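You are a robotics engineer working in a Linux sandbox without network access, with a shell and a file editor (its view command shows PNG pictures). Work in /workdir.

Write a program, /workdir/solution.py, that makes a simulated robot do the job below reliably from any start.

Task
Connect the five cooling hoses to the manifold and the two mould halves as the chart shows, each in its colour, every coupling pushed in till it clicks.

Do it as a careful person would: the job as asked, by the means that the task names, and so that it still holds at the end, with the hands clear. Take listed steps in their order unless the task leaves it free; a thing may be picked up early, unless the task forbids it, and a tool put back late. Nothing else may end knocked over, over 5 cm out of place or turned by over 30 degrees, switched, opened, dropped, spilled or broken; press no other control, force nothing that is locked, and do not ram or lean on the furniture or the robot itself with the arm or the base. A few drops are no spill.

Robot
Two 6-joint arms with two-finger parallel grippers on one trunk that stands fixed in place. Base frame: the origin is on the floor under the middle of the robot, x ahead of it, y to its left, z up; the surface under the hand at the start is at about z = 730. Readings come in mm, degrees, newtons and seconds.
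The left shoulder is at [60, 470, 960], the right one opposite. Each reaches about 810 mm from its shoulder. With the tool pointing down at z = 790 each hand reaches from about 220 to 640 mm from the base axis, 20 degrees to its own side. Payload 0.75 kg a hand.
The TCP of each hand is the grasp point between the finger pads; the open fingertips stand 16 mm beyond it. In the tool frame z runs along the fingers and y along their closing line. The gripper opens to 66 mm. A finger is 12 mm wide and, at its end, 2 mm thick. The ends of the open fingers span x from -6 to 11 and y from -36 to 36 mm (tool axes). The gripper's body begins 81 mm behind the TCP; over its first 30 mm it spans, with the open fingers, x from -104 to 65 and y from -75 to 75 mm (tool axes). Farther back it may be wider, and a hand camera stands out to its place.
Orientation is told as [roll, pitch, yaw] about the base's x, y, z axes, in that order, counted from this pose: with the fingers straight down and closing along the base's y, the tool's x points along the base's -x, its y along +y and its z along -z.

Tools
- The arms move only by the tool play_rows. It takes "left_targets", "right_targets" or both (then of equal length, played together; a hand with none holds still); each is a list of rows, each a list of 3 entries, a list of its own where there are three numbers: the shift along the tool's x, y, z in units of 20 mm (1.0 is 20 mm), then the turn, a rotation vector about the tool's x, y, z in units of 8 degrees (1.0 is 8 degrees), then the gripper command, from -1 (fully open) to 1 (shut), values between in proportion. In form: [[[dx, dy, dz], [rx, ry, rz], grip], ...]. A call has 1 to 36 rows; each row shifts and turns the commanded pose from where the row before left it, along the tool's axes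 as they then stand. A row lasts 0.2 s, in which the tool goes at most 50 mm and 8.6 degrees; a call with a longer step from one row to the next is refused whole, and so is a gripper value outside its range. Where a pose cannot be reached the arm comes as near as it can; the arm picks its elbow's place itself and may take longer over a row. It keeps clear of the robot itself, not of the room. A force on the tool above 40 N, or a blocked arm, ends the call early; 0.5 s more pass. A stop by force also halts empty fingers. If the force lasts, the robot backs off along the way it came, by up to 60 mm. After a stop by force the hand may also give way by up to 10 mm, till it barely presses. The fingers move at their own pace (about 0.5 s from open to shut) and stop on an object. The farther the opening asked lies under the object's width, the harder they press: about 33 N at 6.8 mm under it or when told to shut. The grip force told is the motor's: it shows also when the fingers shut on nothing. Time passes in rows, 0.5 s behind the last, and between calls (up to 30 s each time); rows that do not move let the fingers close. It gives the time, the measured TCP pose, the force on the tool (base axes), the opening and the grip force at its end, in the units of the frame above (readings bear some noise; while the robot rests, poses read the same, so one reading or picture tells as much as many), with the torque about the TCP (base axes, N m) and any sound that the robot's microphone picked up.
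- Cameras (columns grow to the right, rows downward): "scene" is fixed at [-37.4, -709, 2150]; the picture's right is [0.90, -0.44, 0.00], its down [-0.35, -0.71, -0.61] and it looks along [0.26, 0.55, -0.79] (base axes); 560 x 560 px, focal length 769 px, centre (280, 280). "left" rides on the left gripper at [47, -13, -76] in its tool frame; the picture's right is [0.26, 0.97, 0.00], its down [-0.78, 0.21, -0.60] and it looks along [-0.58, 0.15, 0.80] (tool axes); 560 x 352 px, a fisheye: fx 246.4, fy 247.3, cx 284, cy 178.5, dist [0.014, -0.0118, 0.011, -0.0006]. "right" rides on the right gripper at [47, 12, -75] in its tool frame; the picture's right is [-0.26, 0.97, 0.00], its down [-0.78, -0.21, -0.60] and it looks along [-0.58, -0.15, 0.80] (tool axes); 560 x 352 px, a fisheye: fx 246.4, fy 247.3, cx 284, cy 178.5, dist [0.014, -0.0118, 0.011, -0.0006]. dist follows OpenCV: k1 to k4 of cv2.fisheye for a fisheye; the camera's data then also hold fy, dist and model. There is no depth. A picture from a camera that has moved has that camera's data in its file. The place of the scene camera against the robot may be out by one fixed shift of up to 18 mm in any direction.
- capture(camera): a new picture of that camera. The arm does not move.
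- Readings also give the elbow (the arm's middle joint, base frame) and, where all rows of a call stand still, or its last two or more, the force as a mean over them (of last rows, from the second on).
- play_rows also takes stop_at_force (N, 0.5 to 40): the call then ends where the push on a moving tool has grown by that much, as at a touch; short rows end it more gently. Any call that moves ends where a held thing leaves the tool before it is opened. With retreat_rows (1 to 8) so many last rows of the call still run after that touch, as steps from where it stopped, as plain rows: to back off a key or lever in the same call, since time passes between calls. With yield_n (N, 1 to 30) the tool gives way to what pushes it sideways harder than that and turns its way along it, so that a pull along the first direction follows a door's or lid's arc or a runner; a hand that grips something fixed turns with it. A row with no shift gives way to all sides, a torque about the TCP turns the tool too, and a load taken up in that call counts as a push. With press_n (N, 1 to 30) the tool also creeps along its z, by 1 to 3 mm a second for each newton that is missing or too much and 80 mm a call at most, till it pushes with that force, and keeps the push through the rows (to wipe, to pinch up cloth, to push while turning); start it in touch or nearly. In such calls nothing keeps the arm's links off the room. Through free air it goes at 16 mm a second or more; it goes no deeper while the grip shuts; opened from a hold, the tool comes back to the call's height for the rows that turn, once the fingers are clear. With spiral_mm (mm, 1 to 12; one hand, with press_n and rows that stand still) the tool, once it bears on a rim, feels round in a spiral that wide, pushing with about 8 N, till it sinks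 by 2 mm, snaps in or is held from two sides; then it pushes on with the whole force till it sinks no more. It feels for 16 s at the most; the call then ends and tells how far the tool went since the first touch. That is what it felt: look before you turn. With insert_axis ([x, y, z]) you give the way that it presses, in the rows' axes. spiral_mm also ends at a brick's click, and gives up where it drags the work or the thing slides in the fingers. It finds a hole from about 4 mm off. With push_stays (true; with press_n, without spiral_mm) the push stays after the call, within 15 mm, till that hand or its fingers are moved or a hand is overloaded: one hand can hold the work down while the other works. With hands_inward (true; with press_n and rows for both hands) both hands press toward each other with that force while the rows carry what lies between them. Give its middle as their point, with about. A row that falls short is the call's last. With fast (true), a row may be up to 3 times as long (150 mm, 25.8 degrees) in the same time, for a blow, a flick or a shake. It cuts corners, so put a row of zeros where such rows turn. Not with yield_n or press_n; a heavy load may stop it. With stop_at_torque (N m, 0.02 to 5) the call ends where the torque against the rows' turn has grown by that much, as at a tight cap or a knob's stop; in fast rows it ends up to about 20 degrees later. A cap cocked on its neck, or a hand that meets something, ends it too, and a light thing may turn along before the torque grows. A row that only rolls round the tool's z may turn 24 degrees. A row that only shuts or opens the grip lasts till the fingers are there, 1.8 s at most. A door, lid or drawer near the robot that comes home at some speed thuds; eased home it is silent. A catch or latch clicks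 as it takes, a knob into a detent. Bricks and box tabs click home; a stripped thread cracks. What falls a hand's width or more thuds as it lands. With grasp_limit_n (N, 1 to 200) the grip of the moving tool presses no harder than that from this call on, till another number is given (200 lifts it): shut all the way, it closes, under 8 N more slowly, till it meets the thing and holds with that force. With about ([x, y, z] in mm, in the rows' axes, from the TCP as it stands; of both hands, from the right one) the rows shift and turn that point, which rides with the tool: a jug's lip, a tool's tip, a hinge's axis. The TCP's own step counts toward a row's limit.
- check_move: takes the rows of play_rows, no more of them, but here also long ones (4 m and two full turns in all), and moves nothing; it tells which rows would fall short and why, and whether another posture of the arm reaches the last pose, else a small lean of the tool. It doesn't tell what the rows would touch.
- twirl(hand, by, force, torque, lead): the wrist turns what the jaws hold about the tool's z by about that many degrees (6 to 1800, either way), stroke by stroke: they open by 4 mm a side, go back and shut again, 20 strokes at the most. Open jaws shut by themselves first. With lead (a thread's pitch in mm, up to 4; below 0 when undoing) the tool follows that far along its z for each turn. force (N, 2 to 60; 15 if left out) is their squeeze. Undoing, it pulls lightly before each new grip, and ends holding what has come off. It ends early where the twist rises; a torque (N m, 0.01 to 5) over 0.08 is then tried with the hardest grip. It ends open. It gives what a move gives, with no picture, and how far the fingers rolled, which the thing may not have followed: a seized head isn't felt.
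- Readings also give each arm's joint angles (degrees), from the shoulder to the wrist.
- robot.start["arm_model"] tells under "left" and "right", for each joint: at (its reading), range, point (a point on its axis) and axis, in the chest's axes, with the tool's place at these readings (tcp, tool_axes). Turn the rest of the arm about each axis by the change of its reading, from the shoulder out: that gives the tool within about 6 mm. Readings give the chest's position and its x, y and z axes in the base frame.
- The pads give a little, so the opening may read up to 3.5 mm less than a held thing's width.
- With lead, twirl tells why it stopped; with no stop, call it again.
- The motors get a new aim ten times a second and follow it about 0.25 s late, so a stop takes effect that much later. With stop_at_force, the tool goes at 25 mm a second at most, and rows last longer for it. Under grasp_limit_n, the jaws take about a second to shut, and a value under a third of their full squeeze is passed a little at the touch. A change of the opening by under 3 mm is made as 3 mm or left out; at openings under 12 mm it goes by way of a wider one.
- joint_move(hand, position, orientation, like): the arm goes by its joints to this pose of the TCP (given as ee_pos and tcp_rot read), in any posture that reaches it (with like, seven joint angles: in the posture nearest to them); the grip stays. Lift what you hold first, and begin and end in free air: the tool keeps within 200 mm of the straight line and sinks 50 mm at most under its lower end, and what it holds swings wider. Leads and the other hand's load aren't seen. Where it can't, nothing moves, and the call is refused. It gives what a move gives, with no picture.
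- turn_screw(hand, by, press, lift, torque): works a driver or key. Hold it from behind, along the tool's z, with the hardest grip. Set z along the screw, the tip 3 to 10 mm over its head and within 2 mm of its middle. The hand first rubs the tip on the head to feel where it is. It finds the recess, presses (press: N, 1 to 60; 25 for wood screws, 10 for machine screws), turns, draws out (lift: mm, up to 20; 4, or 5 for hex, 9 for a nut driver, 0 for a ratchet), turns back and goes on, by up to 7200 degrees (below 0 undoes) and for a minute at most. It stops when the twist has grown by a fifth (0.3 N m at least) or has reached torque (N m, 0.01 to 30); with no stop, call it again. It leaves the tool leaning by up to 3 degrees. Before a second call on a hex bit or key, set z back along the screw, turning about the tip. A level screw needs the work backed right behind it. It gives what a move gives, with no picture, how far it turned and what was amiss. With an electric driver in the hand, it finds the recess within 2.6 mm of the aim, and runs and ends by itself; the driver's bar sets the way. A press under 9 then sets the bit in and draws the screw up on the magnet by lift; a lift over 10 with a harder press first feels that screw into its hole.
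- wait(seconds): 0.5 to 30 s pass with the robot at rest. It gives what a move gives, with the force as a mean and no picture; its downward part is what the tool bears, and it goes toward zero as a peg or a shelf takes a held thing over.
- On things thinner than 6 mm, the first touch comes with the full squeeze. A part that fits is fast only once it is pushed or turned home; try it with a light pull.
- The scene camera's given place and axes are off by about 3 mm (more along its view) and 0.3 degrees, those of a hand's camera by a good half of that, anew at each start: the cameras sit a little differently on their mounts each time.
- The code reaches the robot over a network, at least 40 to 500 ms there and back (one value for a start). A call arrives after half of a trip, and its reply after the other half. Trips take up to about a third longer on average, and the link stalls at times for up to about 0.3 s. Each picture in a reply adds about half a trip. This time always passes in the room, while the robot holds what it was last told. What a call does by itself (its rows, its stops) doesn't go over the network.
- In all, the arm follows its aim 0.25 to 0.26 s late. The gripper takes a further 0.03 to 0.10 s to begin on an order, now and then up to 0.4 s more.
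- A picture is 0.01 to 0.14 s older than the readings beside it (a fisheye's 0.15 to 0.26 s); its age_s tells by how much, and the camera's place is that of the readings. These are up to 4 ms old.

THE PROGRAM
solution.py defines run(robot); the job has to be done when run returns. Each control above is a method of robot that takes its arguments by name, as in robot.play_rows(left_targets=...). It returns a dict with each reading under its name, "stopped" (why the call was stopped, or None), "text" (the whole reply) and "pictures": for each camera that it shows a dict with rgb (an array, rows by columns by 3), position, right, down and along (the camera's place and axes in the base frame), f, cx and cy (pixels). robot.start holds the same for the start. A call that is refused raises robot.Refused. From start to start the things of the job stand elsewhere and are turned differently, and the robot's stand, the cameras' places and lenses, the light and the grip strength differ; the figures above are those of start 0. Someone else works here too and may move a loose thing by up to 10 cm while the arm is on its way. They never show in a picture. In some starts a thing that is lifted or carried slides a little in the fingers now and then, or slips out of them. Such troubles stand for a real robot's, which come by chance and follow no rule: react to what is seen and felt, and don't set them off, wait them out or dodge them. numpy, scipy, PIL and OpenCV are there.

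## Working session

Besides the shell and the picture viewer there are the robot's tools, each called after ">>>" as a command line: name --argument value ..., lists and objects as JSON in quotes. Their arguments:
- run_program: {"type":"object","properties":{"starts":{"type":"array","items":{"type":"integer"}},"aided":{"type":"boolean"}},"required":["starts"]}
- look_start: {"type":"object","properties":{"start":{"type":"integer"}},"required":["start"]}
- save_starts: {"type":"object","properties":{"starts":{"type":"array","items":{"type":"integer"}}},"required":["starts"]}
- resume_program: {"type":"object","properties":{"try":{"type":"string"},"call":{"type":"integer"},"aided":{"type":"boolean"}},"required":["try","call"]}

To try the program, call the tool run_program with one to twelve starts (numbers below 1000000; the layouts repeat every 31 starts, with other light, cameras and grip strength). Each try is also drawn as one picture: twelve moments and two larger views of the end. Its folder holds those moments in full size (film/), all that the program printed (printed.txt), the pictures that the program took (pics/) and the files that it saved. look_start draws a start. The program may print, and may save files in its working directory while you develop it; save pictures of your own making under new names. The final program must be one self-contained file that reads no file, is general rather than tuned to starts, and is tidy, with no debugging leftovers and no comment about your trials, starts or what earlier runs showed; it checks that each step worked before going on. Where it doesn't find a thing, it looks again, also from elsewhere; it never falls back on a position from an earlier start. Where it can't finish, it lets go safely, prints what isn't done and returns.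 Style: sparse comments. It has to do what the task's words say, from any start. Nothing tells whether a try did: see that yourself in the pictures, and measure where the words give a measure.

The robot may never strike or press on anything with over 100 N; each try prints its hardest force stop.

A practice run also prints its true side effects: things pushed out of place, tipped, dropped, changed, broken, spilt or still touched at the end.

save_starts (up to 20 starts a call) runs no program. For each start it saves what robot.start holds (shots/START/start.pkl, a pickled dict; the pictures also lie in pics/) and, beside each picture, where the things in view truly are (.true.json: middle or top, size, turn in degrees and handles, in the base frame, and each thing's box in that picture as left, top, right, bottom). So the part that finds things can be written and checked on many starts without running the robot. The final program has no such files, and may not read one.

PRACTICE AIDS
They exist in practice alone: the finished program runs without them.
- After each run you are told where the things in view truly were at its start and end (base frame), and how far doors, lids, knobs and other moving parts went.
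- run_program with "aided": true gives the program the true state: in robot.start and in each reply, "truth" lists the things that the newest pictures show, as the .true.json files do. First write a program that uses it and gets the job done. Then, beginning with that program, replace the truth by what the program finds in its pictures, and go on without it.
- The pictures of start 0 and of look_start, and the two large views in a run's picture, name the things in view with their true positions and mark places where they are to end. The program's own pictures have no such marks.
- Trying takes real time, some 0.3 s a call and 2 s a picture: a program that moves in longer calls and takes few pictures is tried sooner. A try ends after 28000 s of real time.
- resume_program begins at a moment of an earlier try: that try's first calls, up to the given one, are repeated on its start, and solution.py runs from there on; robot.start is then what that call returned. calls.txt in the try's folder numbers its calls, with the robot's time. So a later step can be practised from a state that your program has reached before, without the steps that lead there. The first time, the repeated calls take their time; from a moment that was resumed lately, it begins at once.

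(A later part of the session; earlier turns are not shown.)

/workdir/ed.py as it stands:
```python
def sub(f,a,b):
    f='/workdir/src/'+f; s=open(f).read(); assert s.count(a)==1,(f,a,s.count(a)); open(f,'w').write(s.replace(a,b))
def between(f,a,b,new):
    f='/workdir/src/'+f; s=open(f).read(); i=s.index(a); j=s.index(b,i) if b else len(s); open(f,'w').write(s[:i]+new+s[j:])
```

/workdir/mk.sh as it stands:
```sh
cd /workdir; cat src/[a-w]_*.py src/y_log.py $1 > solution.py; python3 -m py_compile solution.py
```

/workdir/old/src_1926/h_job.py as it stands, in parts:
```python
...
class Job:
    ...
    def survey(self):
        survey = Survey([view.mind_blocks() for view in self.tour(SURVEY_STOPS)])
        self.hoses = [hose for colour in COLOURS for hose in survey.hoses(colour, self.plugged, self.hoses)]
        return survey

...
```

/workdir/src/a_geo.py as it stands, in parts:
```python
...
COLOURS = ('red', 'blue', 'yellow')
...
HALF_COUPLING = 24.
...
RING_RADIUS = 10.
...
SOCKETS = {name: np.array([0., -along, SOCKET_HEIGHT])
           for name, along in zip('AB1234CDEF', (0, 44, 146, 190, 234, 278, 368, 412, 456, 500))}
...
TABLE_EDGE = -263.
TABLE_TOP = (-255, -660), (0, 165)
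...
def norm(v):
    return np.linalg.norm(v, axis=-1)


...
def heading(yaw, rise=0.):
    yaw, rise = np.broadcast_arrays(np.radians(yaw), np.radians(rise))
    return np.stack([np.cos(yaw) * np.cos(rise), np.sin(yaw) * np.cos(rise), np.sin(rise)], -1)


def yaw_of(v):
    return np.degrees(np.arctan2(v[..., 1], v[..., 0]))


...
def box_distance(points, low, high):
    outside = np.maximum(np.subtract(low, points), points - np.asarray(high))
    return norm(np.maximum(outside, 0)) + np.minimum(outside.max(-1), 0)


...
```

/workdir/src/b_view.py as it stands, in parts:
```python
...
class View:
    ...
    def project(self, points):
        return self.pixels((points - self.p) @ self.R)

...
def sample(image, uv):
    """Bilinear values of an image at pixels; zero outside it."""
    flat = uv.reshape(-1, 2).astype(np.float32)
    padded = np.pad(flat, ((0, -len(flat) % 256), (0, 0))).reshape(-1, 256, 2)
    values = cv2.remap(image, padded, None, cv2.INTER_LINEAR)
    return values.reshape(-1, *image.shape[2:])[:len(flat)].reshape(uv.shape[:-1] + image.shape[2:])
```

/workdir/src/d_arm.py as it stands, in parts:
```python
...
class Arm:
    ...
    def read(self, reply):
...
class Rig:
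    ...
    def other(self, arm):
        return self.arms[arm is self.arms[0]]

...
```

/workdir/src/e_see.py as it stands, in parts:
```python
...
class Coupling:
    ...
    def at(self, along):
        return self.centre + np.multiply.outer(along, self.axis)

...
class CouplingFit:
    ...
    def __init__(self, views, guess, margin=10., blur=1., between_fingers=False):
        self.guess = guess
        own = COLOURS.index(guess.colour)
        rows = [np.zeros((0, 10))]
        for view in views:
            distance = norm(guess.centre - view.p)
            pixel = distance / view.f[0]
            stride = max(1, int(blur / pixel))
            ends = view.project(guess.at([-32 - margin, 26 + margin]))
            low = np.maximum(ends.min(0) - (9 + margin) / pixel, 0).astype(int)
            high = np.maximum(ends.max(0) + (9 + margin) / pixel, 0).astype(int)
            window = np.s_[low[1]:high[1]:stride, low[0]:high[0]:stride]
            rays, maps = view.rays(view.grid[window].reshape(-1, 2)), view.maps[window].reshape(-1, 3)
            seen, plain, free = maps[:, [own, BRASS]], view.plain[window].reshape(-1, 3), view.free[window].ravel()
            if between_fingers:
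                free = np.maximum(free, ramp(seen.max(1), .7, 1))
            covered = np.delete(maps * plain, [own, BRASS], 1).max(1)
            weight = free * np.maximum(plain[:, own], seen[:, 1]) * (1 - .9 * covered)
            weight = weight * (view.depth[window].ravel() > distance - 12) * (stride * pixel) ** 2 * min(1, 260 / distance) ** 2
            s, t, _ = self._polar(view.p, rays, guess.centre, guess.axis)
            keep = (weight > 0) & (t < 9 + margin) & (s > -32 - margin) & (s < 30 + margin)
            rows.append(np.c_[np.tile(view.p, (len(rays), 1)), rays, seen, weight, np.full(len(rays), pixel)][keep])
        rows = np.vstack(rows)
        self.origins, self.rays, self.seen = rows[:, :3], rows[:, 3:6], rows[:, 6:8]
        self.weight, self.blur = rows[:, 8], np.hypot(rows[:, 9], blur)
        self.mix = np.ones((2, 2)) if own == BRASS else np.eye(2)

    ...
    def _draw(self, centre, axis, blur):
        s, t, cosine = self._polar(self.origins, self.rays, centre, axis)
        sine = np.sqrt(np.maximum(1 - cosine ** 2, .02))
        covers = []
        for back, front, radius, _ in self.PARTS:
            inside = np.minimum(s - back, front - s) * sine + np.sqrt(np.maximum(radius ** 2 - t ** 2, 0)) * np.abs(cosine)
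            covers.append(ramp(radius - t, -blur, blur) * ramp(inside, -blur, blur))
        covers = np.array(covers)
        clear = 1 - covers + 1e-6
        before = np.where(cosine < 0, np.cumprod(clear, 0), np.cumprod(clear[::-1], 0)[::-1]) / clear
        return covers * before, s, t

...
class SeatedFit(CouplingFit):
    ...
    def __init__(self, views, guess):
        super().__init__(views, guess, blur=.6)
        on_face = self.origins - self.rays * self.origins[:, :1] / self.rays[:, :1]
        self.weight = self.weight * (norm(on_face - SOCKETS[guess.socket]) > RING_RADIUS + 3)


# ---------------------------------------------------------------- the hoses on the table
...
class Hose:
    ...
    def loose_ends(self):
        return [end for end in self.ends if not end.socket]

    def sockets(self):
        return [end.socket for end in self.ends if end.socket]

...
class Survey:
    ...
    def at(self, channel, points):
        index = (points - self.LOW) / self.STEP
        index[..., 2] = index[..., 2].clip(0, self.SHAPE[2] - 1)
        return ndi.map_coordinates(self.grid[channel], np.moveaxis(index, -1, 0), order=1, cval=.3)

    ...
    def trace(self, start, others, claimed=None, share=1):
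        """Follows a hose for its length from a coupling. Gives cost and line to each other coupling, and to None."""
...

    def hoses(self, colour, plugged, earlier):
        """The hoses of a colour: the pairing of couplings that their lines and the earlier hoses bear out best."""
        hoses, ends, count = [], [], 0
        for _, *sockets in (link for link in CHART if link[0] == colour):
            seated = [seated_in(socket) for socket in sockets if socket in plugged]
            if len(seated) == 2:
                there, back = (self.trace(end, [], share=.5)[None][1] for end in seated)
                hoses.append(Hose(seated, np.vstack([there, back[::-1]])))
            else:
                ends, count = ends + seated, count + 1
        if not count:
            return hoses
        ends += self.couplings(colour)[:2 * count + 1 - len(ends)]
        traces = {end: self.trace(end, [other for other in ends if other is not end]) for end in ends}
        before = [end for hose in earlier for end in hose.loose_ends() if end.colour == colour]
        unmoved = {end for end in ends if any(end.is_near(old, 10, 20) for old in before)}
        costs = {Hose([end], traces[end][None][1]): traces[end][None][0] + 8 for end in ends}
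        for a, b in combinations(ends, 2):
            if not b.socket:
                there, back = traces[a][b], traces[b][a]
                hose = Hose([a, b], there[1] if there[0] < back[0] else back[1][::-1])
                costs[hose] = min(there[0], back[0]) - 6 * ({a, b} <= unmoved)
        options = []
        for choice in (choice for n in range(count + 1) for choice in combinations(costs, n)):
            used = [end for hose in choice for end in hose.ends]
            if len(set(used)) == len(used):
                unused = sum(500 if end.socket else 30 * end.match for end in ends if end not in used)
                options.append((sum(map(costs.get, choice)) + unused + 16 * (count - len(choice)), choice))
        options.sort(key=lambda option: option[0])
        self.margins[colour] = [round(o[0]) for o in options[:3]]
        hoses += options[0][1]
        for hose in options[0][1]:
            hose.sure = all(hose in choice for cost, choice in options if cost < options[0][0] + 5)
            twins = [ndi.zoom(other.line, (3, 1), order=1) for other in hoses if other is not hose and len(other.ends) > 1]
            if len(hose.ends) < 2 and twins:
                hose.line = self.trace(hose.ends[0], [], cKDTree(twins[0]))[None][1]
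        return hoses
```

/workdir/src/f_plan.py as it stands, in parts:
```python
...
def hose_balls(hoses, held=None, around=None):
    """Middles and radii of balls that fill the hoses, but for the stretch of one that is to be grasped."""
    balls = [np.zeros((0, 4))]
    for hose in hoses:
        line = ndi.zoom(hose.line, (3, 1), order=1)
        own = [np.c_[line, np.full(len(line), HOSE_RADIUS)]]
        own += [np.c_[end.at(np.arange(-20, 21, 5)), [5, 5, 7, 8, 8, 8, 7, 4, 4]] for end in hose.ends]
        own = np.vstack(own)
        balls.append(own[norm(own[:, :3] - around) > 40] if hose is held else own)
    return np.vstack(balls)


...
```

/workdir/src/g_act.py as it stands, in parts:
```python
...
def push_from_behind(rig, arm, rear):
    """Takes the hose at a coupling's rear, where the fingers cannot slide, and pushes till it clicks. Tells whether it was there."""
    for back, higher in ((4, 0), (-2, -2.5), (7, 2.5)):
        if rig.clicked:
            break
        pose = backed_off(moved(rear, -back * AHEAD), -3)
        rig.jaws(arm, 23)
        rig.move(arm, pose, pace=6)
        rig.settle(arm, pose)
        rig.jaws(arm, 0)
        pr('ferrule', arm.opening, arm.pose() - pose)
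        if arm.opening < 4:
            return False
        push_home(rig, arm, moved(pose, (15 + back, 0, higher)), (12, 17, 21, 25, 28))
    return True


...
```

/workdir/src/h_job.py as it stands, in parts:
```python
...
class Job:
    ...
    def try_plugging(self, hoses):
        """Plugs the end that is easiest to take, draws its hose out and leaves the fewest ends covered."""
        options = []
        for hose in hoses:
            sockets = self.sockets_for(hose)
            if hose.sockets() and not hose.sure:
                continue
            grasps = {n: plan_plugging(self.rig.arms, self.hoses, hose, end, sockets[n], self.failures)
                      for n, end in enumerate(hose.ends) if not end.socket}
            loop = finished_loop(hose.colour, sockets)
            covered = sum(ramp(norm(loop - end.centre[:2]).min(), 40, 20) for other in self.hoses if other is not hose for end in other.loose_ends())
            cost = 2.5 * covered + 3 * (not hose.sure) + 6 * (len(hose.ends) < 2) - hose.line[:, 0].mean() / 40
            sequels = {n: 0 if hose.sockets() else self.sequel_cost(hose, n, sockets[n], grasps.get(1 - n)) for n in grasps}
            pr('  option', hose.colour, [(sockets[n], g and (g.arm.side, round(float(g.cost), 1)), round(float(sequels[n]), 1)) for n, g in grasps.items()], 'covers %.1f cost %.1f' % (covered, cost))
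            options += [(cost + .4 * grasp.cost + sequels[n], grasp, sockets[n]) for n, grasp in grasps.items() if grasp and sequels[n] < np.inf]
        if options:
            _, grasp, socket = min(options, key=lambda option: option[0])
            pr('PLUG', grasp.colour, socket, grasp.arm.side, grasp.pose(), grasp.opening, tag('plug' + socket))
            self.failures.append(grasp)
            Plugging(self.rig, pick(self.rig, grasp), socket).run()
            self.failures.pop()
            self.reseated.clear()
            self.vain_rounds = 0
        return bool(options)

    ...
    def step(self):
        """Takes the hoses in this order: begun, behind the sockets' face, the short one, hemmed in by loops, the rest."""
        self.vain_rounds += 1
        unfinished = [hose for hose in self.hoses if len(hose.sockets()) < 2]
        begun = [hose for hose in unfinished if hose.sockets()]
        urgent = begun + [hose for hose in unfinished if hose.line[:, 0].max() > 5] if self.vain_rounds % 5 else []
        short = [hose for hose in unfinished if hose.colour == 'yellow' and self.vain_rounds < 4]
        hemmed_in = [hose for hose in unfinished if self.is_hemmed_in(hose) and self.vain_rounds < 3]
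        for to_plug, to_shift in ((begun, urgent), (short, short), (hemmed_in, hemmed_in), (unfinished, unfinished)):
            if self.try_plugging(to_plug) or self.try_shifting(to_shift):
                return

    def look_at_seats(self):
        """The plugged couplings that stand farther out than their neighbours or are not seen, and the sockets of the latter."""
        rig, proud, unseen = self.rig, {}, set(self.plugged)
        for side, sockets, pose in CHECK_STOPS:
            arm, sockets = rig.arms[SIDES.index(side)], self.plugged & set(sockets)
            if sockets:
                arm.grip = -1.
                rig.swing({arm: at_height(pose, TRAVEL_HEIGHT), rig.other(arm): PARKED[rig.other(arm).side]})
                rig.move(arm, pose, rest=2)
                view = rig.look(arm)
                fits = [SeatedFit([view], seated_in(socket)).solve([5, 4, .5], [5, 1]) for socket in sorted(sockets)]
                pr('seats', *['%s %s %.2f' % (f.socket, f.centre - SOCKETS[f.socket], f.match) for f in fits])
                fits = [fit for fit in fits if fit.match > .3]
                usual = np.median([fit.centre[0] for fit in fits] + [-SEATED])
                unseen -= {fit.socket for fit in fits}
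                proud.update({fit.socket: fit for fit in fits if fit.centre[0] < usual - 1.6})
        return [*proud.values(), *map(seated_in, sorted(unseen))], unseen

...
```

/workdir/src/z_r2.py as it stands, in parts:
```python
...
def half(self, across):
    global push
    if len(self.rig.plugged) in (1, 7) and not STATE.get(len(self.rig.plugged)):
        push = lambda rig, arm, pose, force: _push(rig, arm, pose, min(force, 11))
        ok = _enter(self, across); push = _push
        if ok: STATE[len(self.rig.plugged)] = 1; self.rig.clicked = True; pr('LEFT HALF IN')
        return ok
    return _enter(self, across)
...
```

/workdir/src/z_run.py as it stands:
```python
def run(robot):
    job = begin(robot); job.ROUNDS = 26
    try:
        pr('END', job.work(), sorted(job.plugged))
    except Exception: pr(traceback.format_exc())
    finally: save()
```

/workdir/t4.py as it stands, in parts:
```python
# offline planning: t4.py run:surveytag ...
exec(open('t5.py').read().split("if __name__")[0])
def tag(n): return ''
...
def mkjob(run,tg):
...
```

```bash
cd /workdir && python3 - <<'E'
exec(open('/workdir/ed.py').read())
sub('src/e_see.py','''        self.weight = self.weight * (norm(on_face - SOCKETS[guess.socket]) > RING_RADIUS + 3)
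''','''        self.weight = self.weight * (norm(on_face - SOCKETS[guess.socket]) > RING_RADIUS + 3)
        self.bloom = .35 * (guess.colour == 'yellow')
''')
sub('src/e_see.py','''        self.guess = guess
        own = COLOURS''','''        self.guess, self.bloom = guess, 0.
        own = COLOURS''')
sub('src/e_see.py','''        sine = np.sqrt(np.maximum(1 - cosine ** 2, .02))
        covers = []''','''        t, sine = np.maximum(t - self.bloom, 0), np.sqrt(np.maximum(1 - cosine ** 2, .02))
        covers = []''')
sub('src/h_job.py','usual - 1.6','usual - 2')
sub('src/g_act.py','((4, 0), (-2, -2.5), (7, 2.5))','((6, 2), (-1, 1.5), (7, 4))')
E
sh mk.sh src/z_run.py; cat dev.py | head -40
cat > t17.py <<'E'
exec(open('t4.py').read().split("if __name__")[0])
def pr(*a): pass
for a in sys.argv[1:]:
    job=mkjob(*a.split(':')); H=[h for h in job.hoses if len(h.sockets())<2]
    for g,h in combinations(H,2):
        A,B=(ndi.zoom(x.line,(5,1),order=1) for x in (g,h))
        d=norm(A[:,None,:2]-B[:,:2]); i,j=np.unravel_index(d.argmin(),d.shape)
        if d[i,j]<4:
            za,zb=A[max(i-12,0):i+13,2].mean(),B[max(j-12,0):j+13,2].mean()
            p=np.r_[A[i,:2],max(za,zb,10)]
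            m=np.array([sample(v.maps*v.free[...,None],v.project(p[None]))[0] for v in job.survey.views])
            print(a,g.colour,h.colour,p[:2],'z %.1f %.1f'%(za,zb),'colour %.1f %.1f'%tuple(m.sum(0)[[COLOURS.index(g.colour),COLOURS.index(h.colour)]]))
E
python3 t17.py 028_start41:1 028_start41:3 028_start41:5 028_start46:1 028_start46:5 028_start47:1 028_start60:1 027_start45:1 027_start53:1 027_start62:1
```

```text
import glob,pickle,sys,time
for f in sorted(glob.glob('/workdir/src/[a-w]_*.py')): exec(compile(open(f).read(),f,'exec'))
from mont import mont
np.set_printoptions(linewidth=200,suppress=True,precision=1)
def told(o,h): return np.array(o[h+'_ee_pos']),Rotation.from_euler('xyz',o[h+'_tcp_rot'],degrees=True).as_matrix()@TOOL_DOWN
def old_views(run):
    L=pickle.load(open(run+'/log.pkl','rb')); st=L[0][2]
    K={h:Chain(st['arm_model'][h],np.array(st['chest position'])) for h in SIDES}; cal=Calibration(K); out=[]
    for e in L:
        n,k,o=e[:3]
        if n!='capture': last=o; continue
        h=k['camera']
        if h=='scene': continue
        q=K[h].ik(*told(last,h),np.radians(np.array(last[h+'_joint angles'])[JOINTS]))
        v=View(o['pictures'][h],told(last,h),last[h+'_gripper_width']); v.rgb=o['pictures'][h]['rgb']; v.side=h; v.q=q; v.truth=o.get('truth')
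        v.before=cal.place(v,h,q).project(cal.RINGS)
        v.seen=cal.observe(v,h,q); out.append(v)
    return cal,out
def overlay(v):
    im=v.rgb[...,::-1].copy(); cs,_=cv2.findContours(v.free.astype(np.uint8),cv2.RETR_LIST,cv2.CHAIN_APPROX_NONE); cv2.drawContours(im,cs,-1,(0,255,0),1)
    for m,s,p in v.rings(): cv2.circle(im,tuple(np.int32(m+.5)),int(s/2+3),dict(grey=(255,255,255),red=(0,0,255),blue=(255,0,0))[p],1)
    for n,u in zip(SOCKETS,v.project(Calibration.RINGS)): cv2.circle(im,tuple(np.int32(u+.5)),1,(0,255,0) if n in v.seen else (255,0,255),-1)
    return im
def mapim(v):
    return np.clip(v.maps@np.array([[0,0,255],[255,60,0],[0,255,255]],np.float32),0,255).astype(np.uint8)
def load(run):
    L=pickle.load(open((run if '/' in run else 'runs/'+run)+'/log.pkl','rb'))
    for n,k,o,m in L:
        if n=='capture':
            for d in o['pictures'].values(): d['rgb']=cv2.imdecode(d['rgb'],1)
    return L
def views(run,upto=10**9):
    L=load(run); st=L[0][2]
    cal=Calibration({h:Chain(st['arm_model'][h],np.array(st['chest position'])) for h in SIDES}); arms={h:Arm(h,cal,st) for h in SIDES}; out=[]
    base=L[0][3].get('base',0)
    if L[0][3].get('cal'): vars(cal).update(L[0][3]['cal'])
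    for i,(n,k,o,m) in enumerate(L[:upto]):
        if n!='capture':
            for a in arms.values(): a.read(o)
            continueTraceback (most recent call last):
  File "<stdin>", line 2, in <module>
  File "<string>", line 2, in sub
FileNotFoundError: [Errno 2] No such file or directory: '/workdir/src/src/e_see.py'
Traceback (most recent call last):
  File "/workdir/t17.py", line 1, in <module>
    exec(open('t4.py').read().split("if __name__")[0])
    ~~~~^^^^^^^^^^^^^^^^^^^^^^^^^^^^^^^^^^^^^^^^^^^^^^
  File "<string>", line 2
    exec(open('t5.py').read().split("
                                    ^
SyntaxError: unterminated string literal (detected at line 2)
```

```bash
cd /workdir && python3 - <<'E'
exec(open('/workdir/ed.py').read())
sub('e_see.py','''        self.weight = self.weight * (norm(on_face - SOCKETS[guess.socket]) > RING_RADIUS + 3)
''','''        self.weight = self.weight * (norm(on_face - SOCKETS[guess.socket]) > RING_RADIUS + 3)
        self.bloom = .35 * (guess.colour == 'yellow')
''')
sub('e_see.py','''        self.guess = guess
        own = COLOURS''','''        self.guess, self.bloom = guess, 0.
        own = COLOURS''')
sub('e_see.py','''        sine = np.sqrt(np.maximum(1 - cosine ** 2, .02))
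        covers = []''','''        t, sine = np.maximum(t - self.bloom, 0), np.sqrt(np.maximum(1 - cosine ** 2, .02))
        covers = []''')
sub('h_job.py','usual - 1.6','usual - 2')
sub('g_act.py','((4, 0), (-2, -2.5), (7, 2.5))','((6, 2), (-1, 1.5), (7, 4))')
E
sh mk.sh src/z_run.py; sed -i '1s/.*/exec(open("t4.py").read().rsplit("\\nif __name__",1)[0])/' t17.py
python3 t17.py 028_start41:1 028_start41:3 028_start41:5 028_start46:1 028_start46:5 028_start47:1 028_start60:1 027_start45:1 027_start53:1 027_start62:1
```

```text
028_start41:1 red blue [-154.7 -204.4] z 4.0 10.6 colour 0.0 4.0
028_start41:3 red blue [-154.  -202.5] z 4.0 14.7 colour 0.0 7.0
028_start41:3 red yellow [ -87.1 -372.7] z 4.3 7.0 colour 0.0 4.0
028_start41:5 red blue [-104.6 -116.3] z 8.0 19.5 colour 0.0 6.0
028_start41:5 red yellow [ -76.3 -446.1] z 6.5 40.0 colour 0.0 4.0
028_start41:5 red blue [-151.8 -237.7] z 4.0 11.1 colour 0.0 4.8
028_start41:5 blue yellow [-180.8 -345.1] z 4.1 14.5 colour 0.0 5.0
028_start46:1 red red [ -62.7 -105.6] z 50.9 8.4 colour 4.8 4.8
028_start46:5 red red [-119.2 -171.6] z 7.1 4.0 colour 5.0 5.0
028_start46:5 red blue [-148.3 -287.5] z 7.7 4.0 colour 5.6 0.0
028_start47:1 red yellow [-89.3 -86.5] z 4.0 9.2 colour 0.0 6.0
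028_start60:1 red blue [-107.  -163.3] z 7.4 8.4 colour 1.0 4.0
028_start60:1 red yellow [ -27.3 -300. ] z 13.7 4.0 colour 4.0 0.0
027_start45:1 red yellow [ -75.5 -232.7] z 4.0 12.5 colour 0.1 3.0
027_start45:1 red yellow [-145.8 -280.7] z 4.0 13.4 colour 0.7 5.8
027_start45:1 blue blue [-181.2 -135.2] z 12.7 10.1 colour 5.0 5.0
027_start45:1 blue yellow [-187.2 -304.9] z 6.8 10.8 colour 0.5 3.9
027_start45:1 blue yellow [-210.8 -313.3] z 10.9 11.8 colour 0.4 5.2
027_start53:1 red yellow [ -51.9 -248.6] z 4.0 4.2 colour 0.0 3.8
027_start62:1 red yellow [ -81.9 -227.5] z 4.0 13.1 colour 0.0 5.0
027_start62:1 red yellow [-121.1 -146.5] z 4.5 11.1 colour 0.0 4.9
```

```bash
cd /workdir && cp -r src old/src_0200 && python3 - <<'E'
exec(open('/workdir/ed.py').read())
between('e_see.py','''@dataclass(eq=False)
class Hose:''','''    def loose_ends(self):''','''@dataclass(eq=False)
class Hose:
    """A hose's line runs from its first end to its second. Ends that are not seen are missing."""
    colour: str
    ends: list
    line: np.ndarray
    sure: bool = True

    def fine_line(self):
        return ndi.zoom(self.line, (3, 1), order=1)

    def lies_on(self, other):
        gaps, nearest = cKDTree(other.fine_line()[:, :2]).query(self.fine_line()[:, :2])
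        crossing = np.abs(np.arange(len(gaps)) - gaps.argmin()) < 8
        return gaps.min() < 6 and np.mean(self.fine_line()[crossing, 2] - other.fine_line()[nearest[crossing], 2]) > 0

''')
E
sed -n '/^class Hose/,/^class Survey/p' src/e_see.py; cat ed.py
```

```text
class Hose:
    """A hose's line runs from its first end to its second. Ends that are not seen are missing."""
    colour: str
    ends: list
    line: np.ndarray
    sure: bool = True

    def fine_line(self):
        return ndi.zoom(self.line, (3, 1), order=1)

    def lies_on(self, other):
        gaps, nearest = cKDTree(other.fine_line()[:, :2]).query(self.fine_line()[:, :2])
        crossing = np.abs(np.arange(len(gaps)) - gaps.argmin()) < 8
        return gaps.min() < 6 and np.mean(self.fine_line()[crossing, 2] - other.fine_line()[nearest[crossing], 2]) > 0

    def loose_ends(self):
        return [end for end in self.ends if not end.socket]

    def sockets(self):
        return [end.socket for end in self.ends if end.socket]

    def surplus(self, which, socket):
        """How much too near the other end lies to a socket, along their row, for the hose to be pulled there and not pushed."""
        near, far = self.line[[-1, 0] if which else [0, -1], 1]
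        return .72 * HOSE_LENGTH[self.colour] - (far - SOCKETS[socket][1]) * np.sign(far - near)


class Survey:
def sub(f,a,b):
    f='/workdir/src/'+f; s=open(f).read(); assert s.count(a)==1,(f,a,s.count(a)); open(f,'w').write(s.replace(a,b))
def between(f,a,b,new):
    f='/workdir/src/'+f; s=open(f).read(); i=s.index(a); j=s.index(b,i) if b else len(s); open(f,'w').write(s[:i]+new+s[j:])
```

```bash
cd /workdir && python3 - <<'E'
exec(open('/workdir/ed.py').read())
sub('e_see.py','hoses.append(Hose(seated, np','hoses.append(Hose(colour, seated, np')
sub('e_see.py','{Hose([end], traces','{Hose(colour, [end], traces')
sub('e_see.py','hose = Hose([a, b], there','hose = Hose(colour, [a, b], there')
sub('e_see.py','twins = [ndi.zoom(other.line, (3, 1), order=1) for','twins = [other.fine_line() for')
sub('e_see.py','''cKDTree(twins[0]))[None][1]
        return hoses''','''cKDTree(twins[0]))[None][1]
        return hoses + (self.strays(colour, hoses) if len(options[0][1]) < count else [])''')
sub('e_see.py','''    def hoses(self, colour, plugged, earlier):''','''    def strays(self, colour, known):
        """A hose that shows no coupling, if the known ones leave a stretch of its colour over."""
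        own = COLOURS.index(colour)
        places = np.argwhere(self.grid[own, :, :, :2] > .8) * self.STEP + self.LOW
        places = places[box_distance(places[:, :2], *TABLE_TOP) < -10]
        for hose in known:
            places = places[cKDTree(hose.fine_line()[:, :2]).query(places[:, :2])[0] > 20]
        if len(places) < 100:
            return []
        densest = places[cKDTree(places).query_ball_point(places, 50, return_length=True).argmax()]
        near = places[norm(places - densest) < 25]
        axis = heading(yaw_of(np.linalg.svd(near - near.mean(0))[2][0]))
        there, back = (self.trace(Coupling(colour, near.mean(0) + HALF_COUPLING * way, way), [], share=.6)[None][1] for way in (axis, -axis))
        there, back = (half[:1 + np.argmax(np.cumsum(self.at(own, half.copy()) - .5))] for half in (there, back))
        line = np.vstack([there[::-1], back[1:]])
        return [Hose(colour, [], line if line[0, 0] > line[-1, 0] else line[::-1], False)] if len(line) > 12 else []

    def hoses(self, colour, plugged, earlier):''')
sub('f_plan.py','''        line = ndi.zoom(hose.line, (3, 1), order=1)
''','''        line = hose.fine_line()
''')
sub('h_job.py','''            cost = 2.5 * covered + 3 * (not hose.sure) + 6 * (len(hose.ends) < 2) - hose.line[:, 0].mean() / 40
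''','''            riders = sum(other.lies_on(hose) for other in self.hoses if other is not hose and not other.sockets())
            cost = 2.5 * covered + 3 * riders + 3 * (not hose.sure) + 6 * (len(hose.ends) < 2) - hose.line[:, 0].mean() / 40
''')
sub('h_job.py',"'covers %.1f cost %.1f' % (covered, cost)","'covers %.1f riders %d cost %.1f' % (covered, riders, cost)")
sub('h_job.py','''        """Takes the hoses in this order: begun, behind the sockets' face, the short one, hemmed in by loops, the rest."""''',
'''        """Takes the hoses in this order: begun, behind the sockets' face, at the table's edge, short, hemmed in, the rest."""''')
sub('h_job.py','''        short = [hose''','''        at_edge = [hose for hose in unfinished if hose.line[:, 0].min() < TABLE_EDGE + 18 and self.vain_rounds % 5]
        short = [hose''')
sub('h_job.py','''((begun, urgent), (short, short),''','''((begun, urgent), (at_edge, at_edge), (short, short),''')
E
sh mk.sh src/z_run.py; python3 t4.py 028_start46:5 028_start46:7 028_start46:8 028_start46:9 028_start46:10 028_start46:11 028_start46:12 028_start46:13 028_start46:14 2>&1 | sed 's/  */ /g' | cut -c1-200
```

```text
== 028_start46:5
 red True [-100.2 -48.3 8.2] 78 m1.06 [-167.7 -508.4 8.5] -92 m1.06 
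 red True [ -85.3 -348.2 8.2] -78 m1.06 [-172.6 109.5 7.4] 102 m1.06 
 blue True [-196.5 71.9 6.7] 87 m1.06 [-219.9 -393.7 8.1] -94 m0.99 
 blue True [-169.5 -136.7 7.5] 96 m0.96 [-111. -598.7 9.1] -83 m0.87 
 option red [('4', ('left', 1.3), inf), ('F', ('right', 1.2), 0.0)] covers 1.0 riders 0 cost 6.0
 option red [('3', ('left', 1.1), 0.8), ('B', ('left', 1.2), 3.1)] covers 1.5 riders 1 cost 10.0
 option blue [('A', ('left', 1.2), 0.0), ('1', ('left', 1.1), inf)] covers 1.0 riders 0 cost 7.7
 option blue [('2', ('left', 1.1), 0.0), ('C', ('right', 4.8), inf)] covers 1.0 riders 1 cost 9.0
PLUG red F right [-167.6 -504.5 8.2 -92. 20.7 0. ] 30.0 
time 4.1
== 028_start46:7
 red True [-250.2 -472.4 9.7] -103 m1.06 [-104.9 -31.1 8.4] 74 m1.06 
 red True [-172.2 109.4 7.5] 102 m1.06 [ -85.3 -347.6 8.7] -79 m0.86 
 blue True [-193.4 71.2 7.5] 86 m1.02 [-218.1 -393.1 8.3] -92 m0.88 
 option red [('F', ('right', 1.2), 0.0), ('4', ('left', 1.3), inf)] covers 1.0 riders 0 cost 7.0
PLUG red F right [-249.3 -468.6 9.4 -103.2 19.7 0. ] 30.0 
time 0.8
== 028_start46:8
 red True [-88.9 -70.1 9.3] 70 m1.06 [-295.6 -396.7 91.5]
 red True 3 0 m1.00 [-180.6 120.2 7.6] 87 m1.06 
 blue True [-220.2 -393.1 7.7] -92 m1.04 [-195.4 71.8 7.8] 84 m0.71 
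 option red [('B', ('left', 1.2), 0.0)] covers 0.8 riders 1 cost 8.8
PLUG red B left [-180.8 116.4 7.3 86.7 18.7 0. ] 30.0 
time 0.4
== 028_start46:9
 red True [-88. -77. 9.2] 70 m0.93 [-295.5 -396.5 95.9]
 blue True [-219.9 -393.1 7.6] -88 m0.99 [-196.1 69.2 7.3] 76 m0.98 
 option red [('4', ('left', 1.3), inf)] covers 1.0 riders 0 cost 13.7
SHIFT red 1 left False [-234.9 -288.4 22.6 -143.4 3.3 0. ] 22.0 by [-172.2 -241.7 175. -143.4 20. 0. ] 175.0 to [-135. -310. 30. -98.4 20. 0. ] 
time 1.4
== 028_start46:10
 red True [-88.2 -76.9 9.3] 70 m0.95 [-291.2 -392.8 100.5]
 blue True A 0 m1.00 [-224.7 -336.3 7.4] -90 m1.05 
 option blue [('1', ('left', 1.1), 0.0)] covers 0.0 riders 1 cost 7.3
PLUG blue 1 left [-224.8 -332.5 7.1 -89.6 20.5 0. ] 30.0 
time 0.5
== 028_start46:11
None
time 0.0
== 028_start46:12
None
time 0.0
== 028_start46:13
None
time 0.0
== 028_start46:14
None
time 0.0
```

View /workdir/v/a.png

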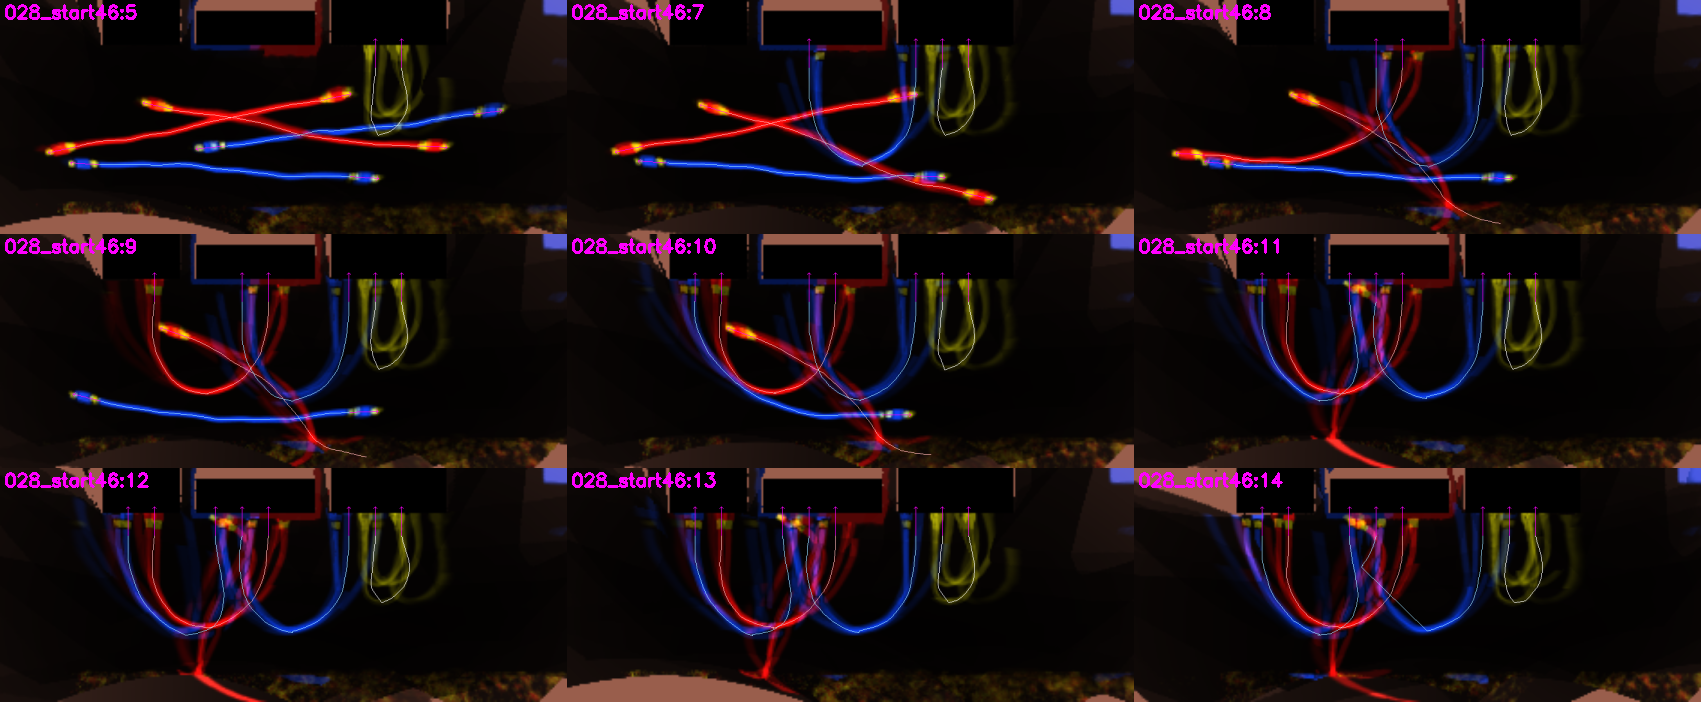

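```bash
cd /workdir && python3 - <<'E'
exec(open('/workdir/ed.py').read())
sub('e_see.py','self.grid[own, :, :, :2] > .8)','self.grid[own, :, :, :18] > .8)')
sub('e_see.py','''        axis = heading(yaw_of(np.linalg.svd(near - near.mean(0))[2][0]))
''','''        axis = heading(yaw_of(np.linalg.eigh(np.cov(near[:, :2].T))[1][:, 1]))
''')
E
sh mk.sh src/z_run.py; python3 t4.py 028_start46:11 028_start46:12 028_start46:13 028_start46:14 028_start46:15 028_start46:16 2>&1 | sed 's/  */ /g' | cut -c1-200
```

```text
== 028_start46:11
 red False [-290.9 -152. 4. ]
 option red [] covers 0.0 riders 0 cost 12.8
SHIFT red 1 left False [-215.7 -127.4 26.6 165.1 6. 0. ] 22.0 by [-137.7 -148.2 138. 165.1 20. 0. ] 138.0 to [-120. -310. 30. 225.1 20. 0. ] 
time 1.5
== 028_start46:12
 red False [-294.2 -156.4 4. ]
 option red [] covers 0.0 riders 0 cost 12.9
SHIFT red 1 left False [-235. -122.7 19.1 170.3 -0. 0. ] 22.0 by [-161.1 -135.4 123. 170.3 20. 0. ] 123.0 to [-120. -325. 30. 230.3 20. 0. ] 
time 2.1
== 028_start46:13
 red False [-271.4 -120. 4. ]
 option red [] covers 0.0 riders 0 cost 12.7
SHIFT red 1 left False [-236.5 -122.2 18.4 165.3 6. 0. ] 22.0 by [-159.4 -142.5 93. 165.3 20. 0. ] 93.0 to [-150. -370. 30. 225.3 20. 0. ] 
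time 15.3
== 028_start46:14
 red False [-265.5 -115.1 4. ]
 option red [] covers 0.0 riders 0 cost 12.2
SHIFT red 1 left False [-231.3 -124.1 20.2 165.2 -2. 0. ] 22.0 by [-161.6 -142.5 93. 165.2 20. 0. ] 93.0 to [-135. -340. 30. 240.2 20. 0. ] 
time 12.0
== 028_start46:15
 red False [-294.7 -158. 4. ]
 option red [] covers 0.0 riders 0 cost 12.8
SHIFT red 1 left False [-218.1 -126.7 25.3 165.6 4. 0. ] 22.0 by [-141.7 -146.4 138. 165.6 20. 0. ] 138.0 to [-135. -385. 30. 255.6 20. 0. ] 
time 1.0
== 028_start46:16
 red False [-293.1 -149.7 4. ]
 option red [] covers 0.0 riders 0 cost 12.8
SHIFT red 1 left False [-232. -123.5 20.1 169. -0.1 0. ] 22.0 by [-158.4 -137.9 123. 169. 20. 0. ] 123.0 to [-135. -325. 30. 229. 20. 0.] 
time 2.5
```

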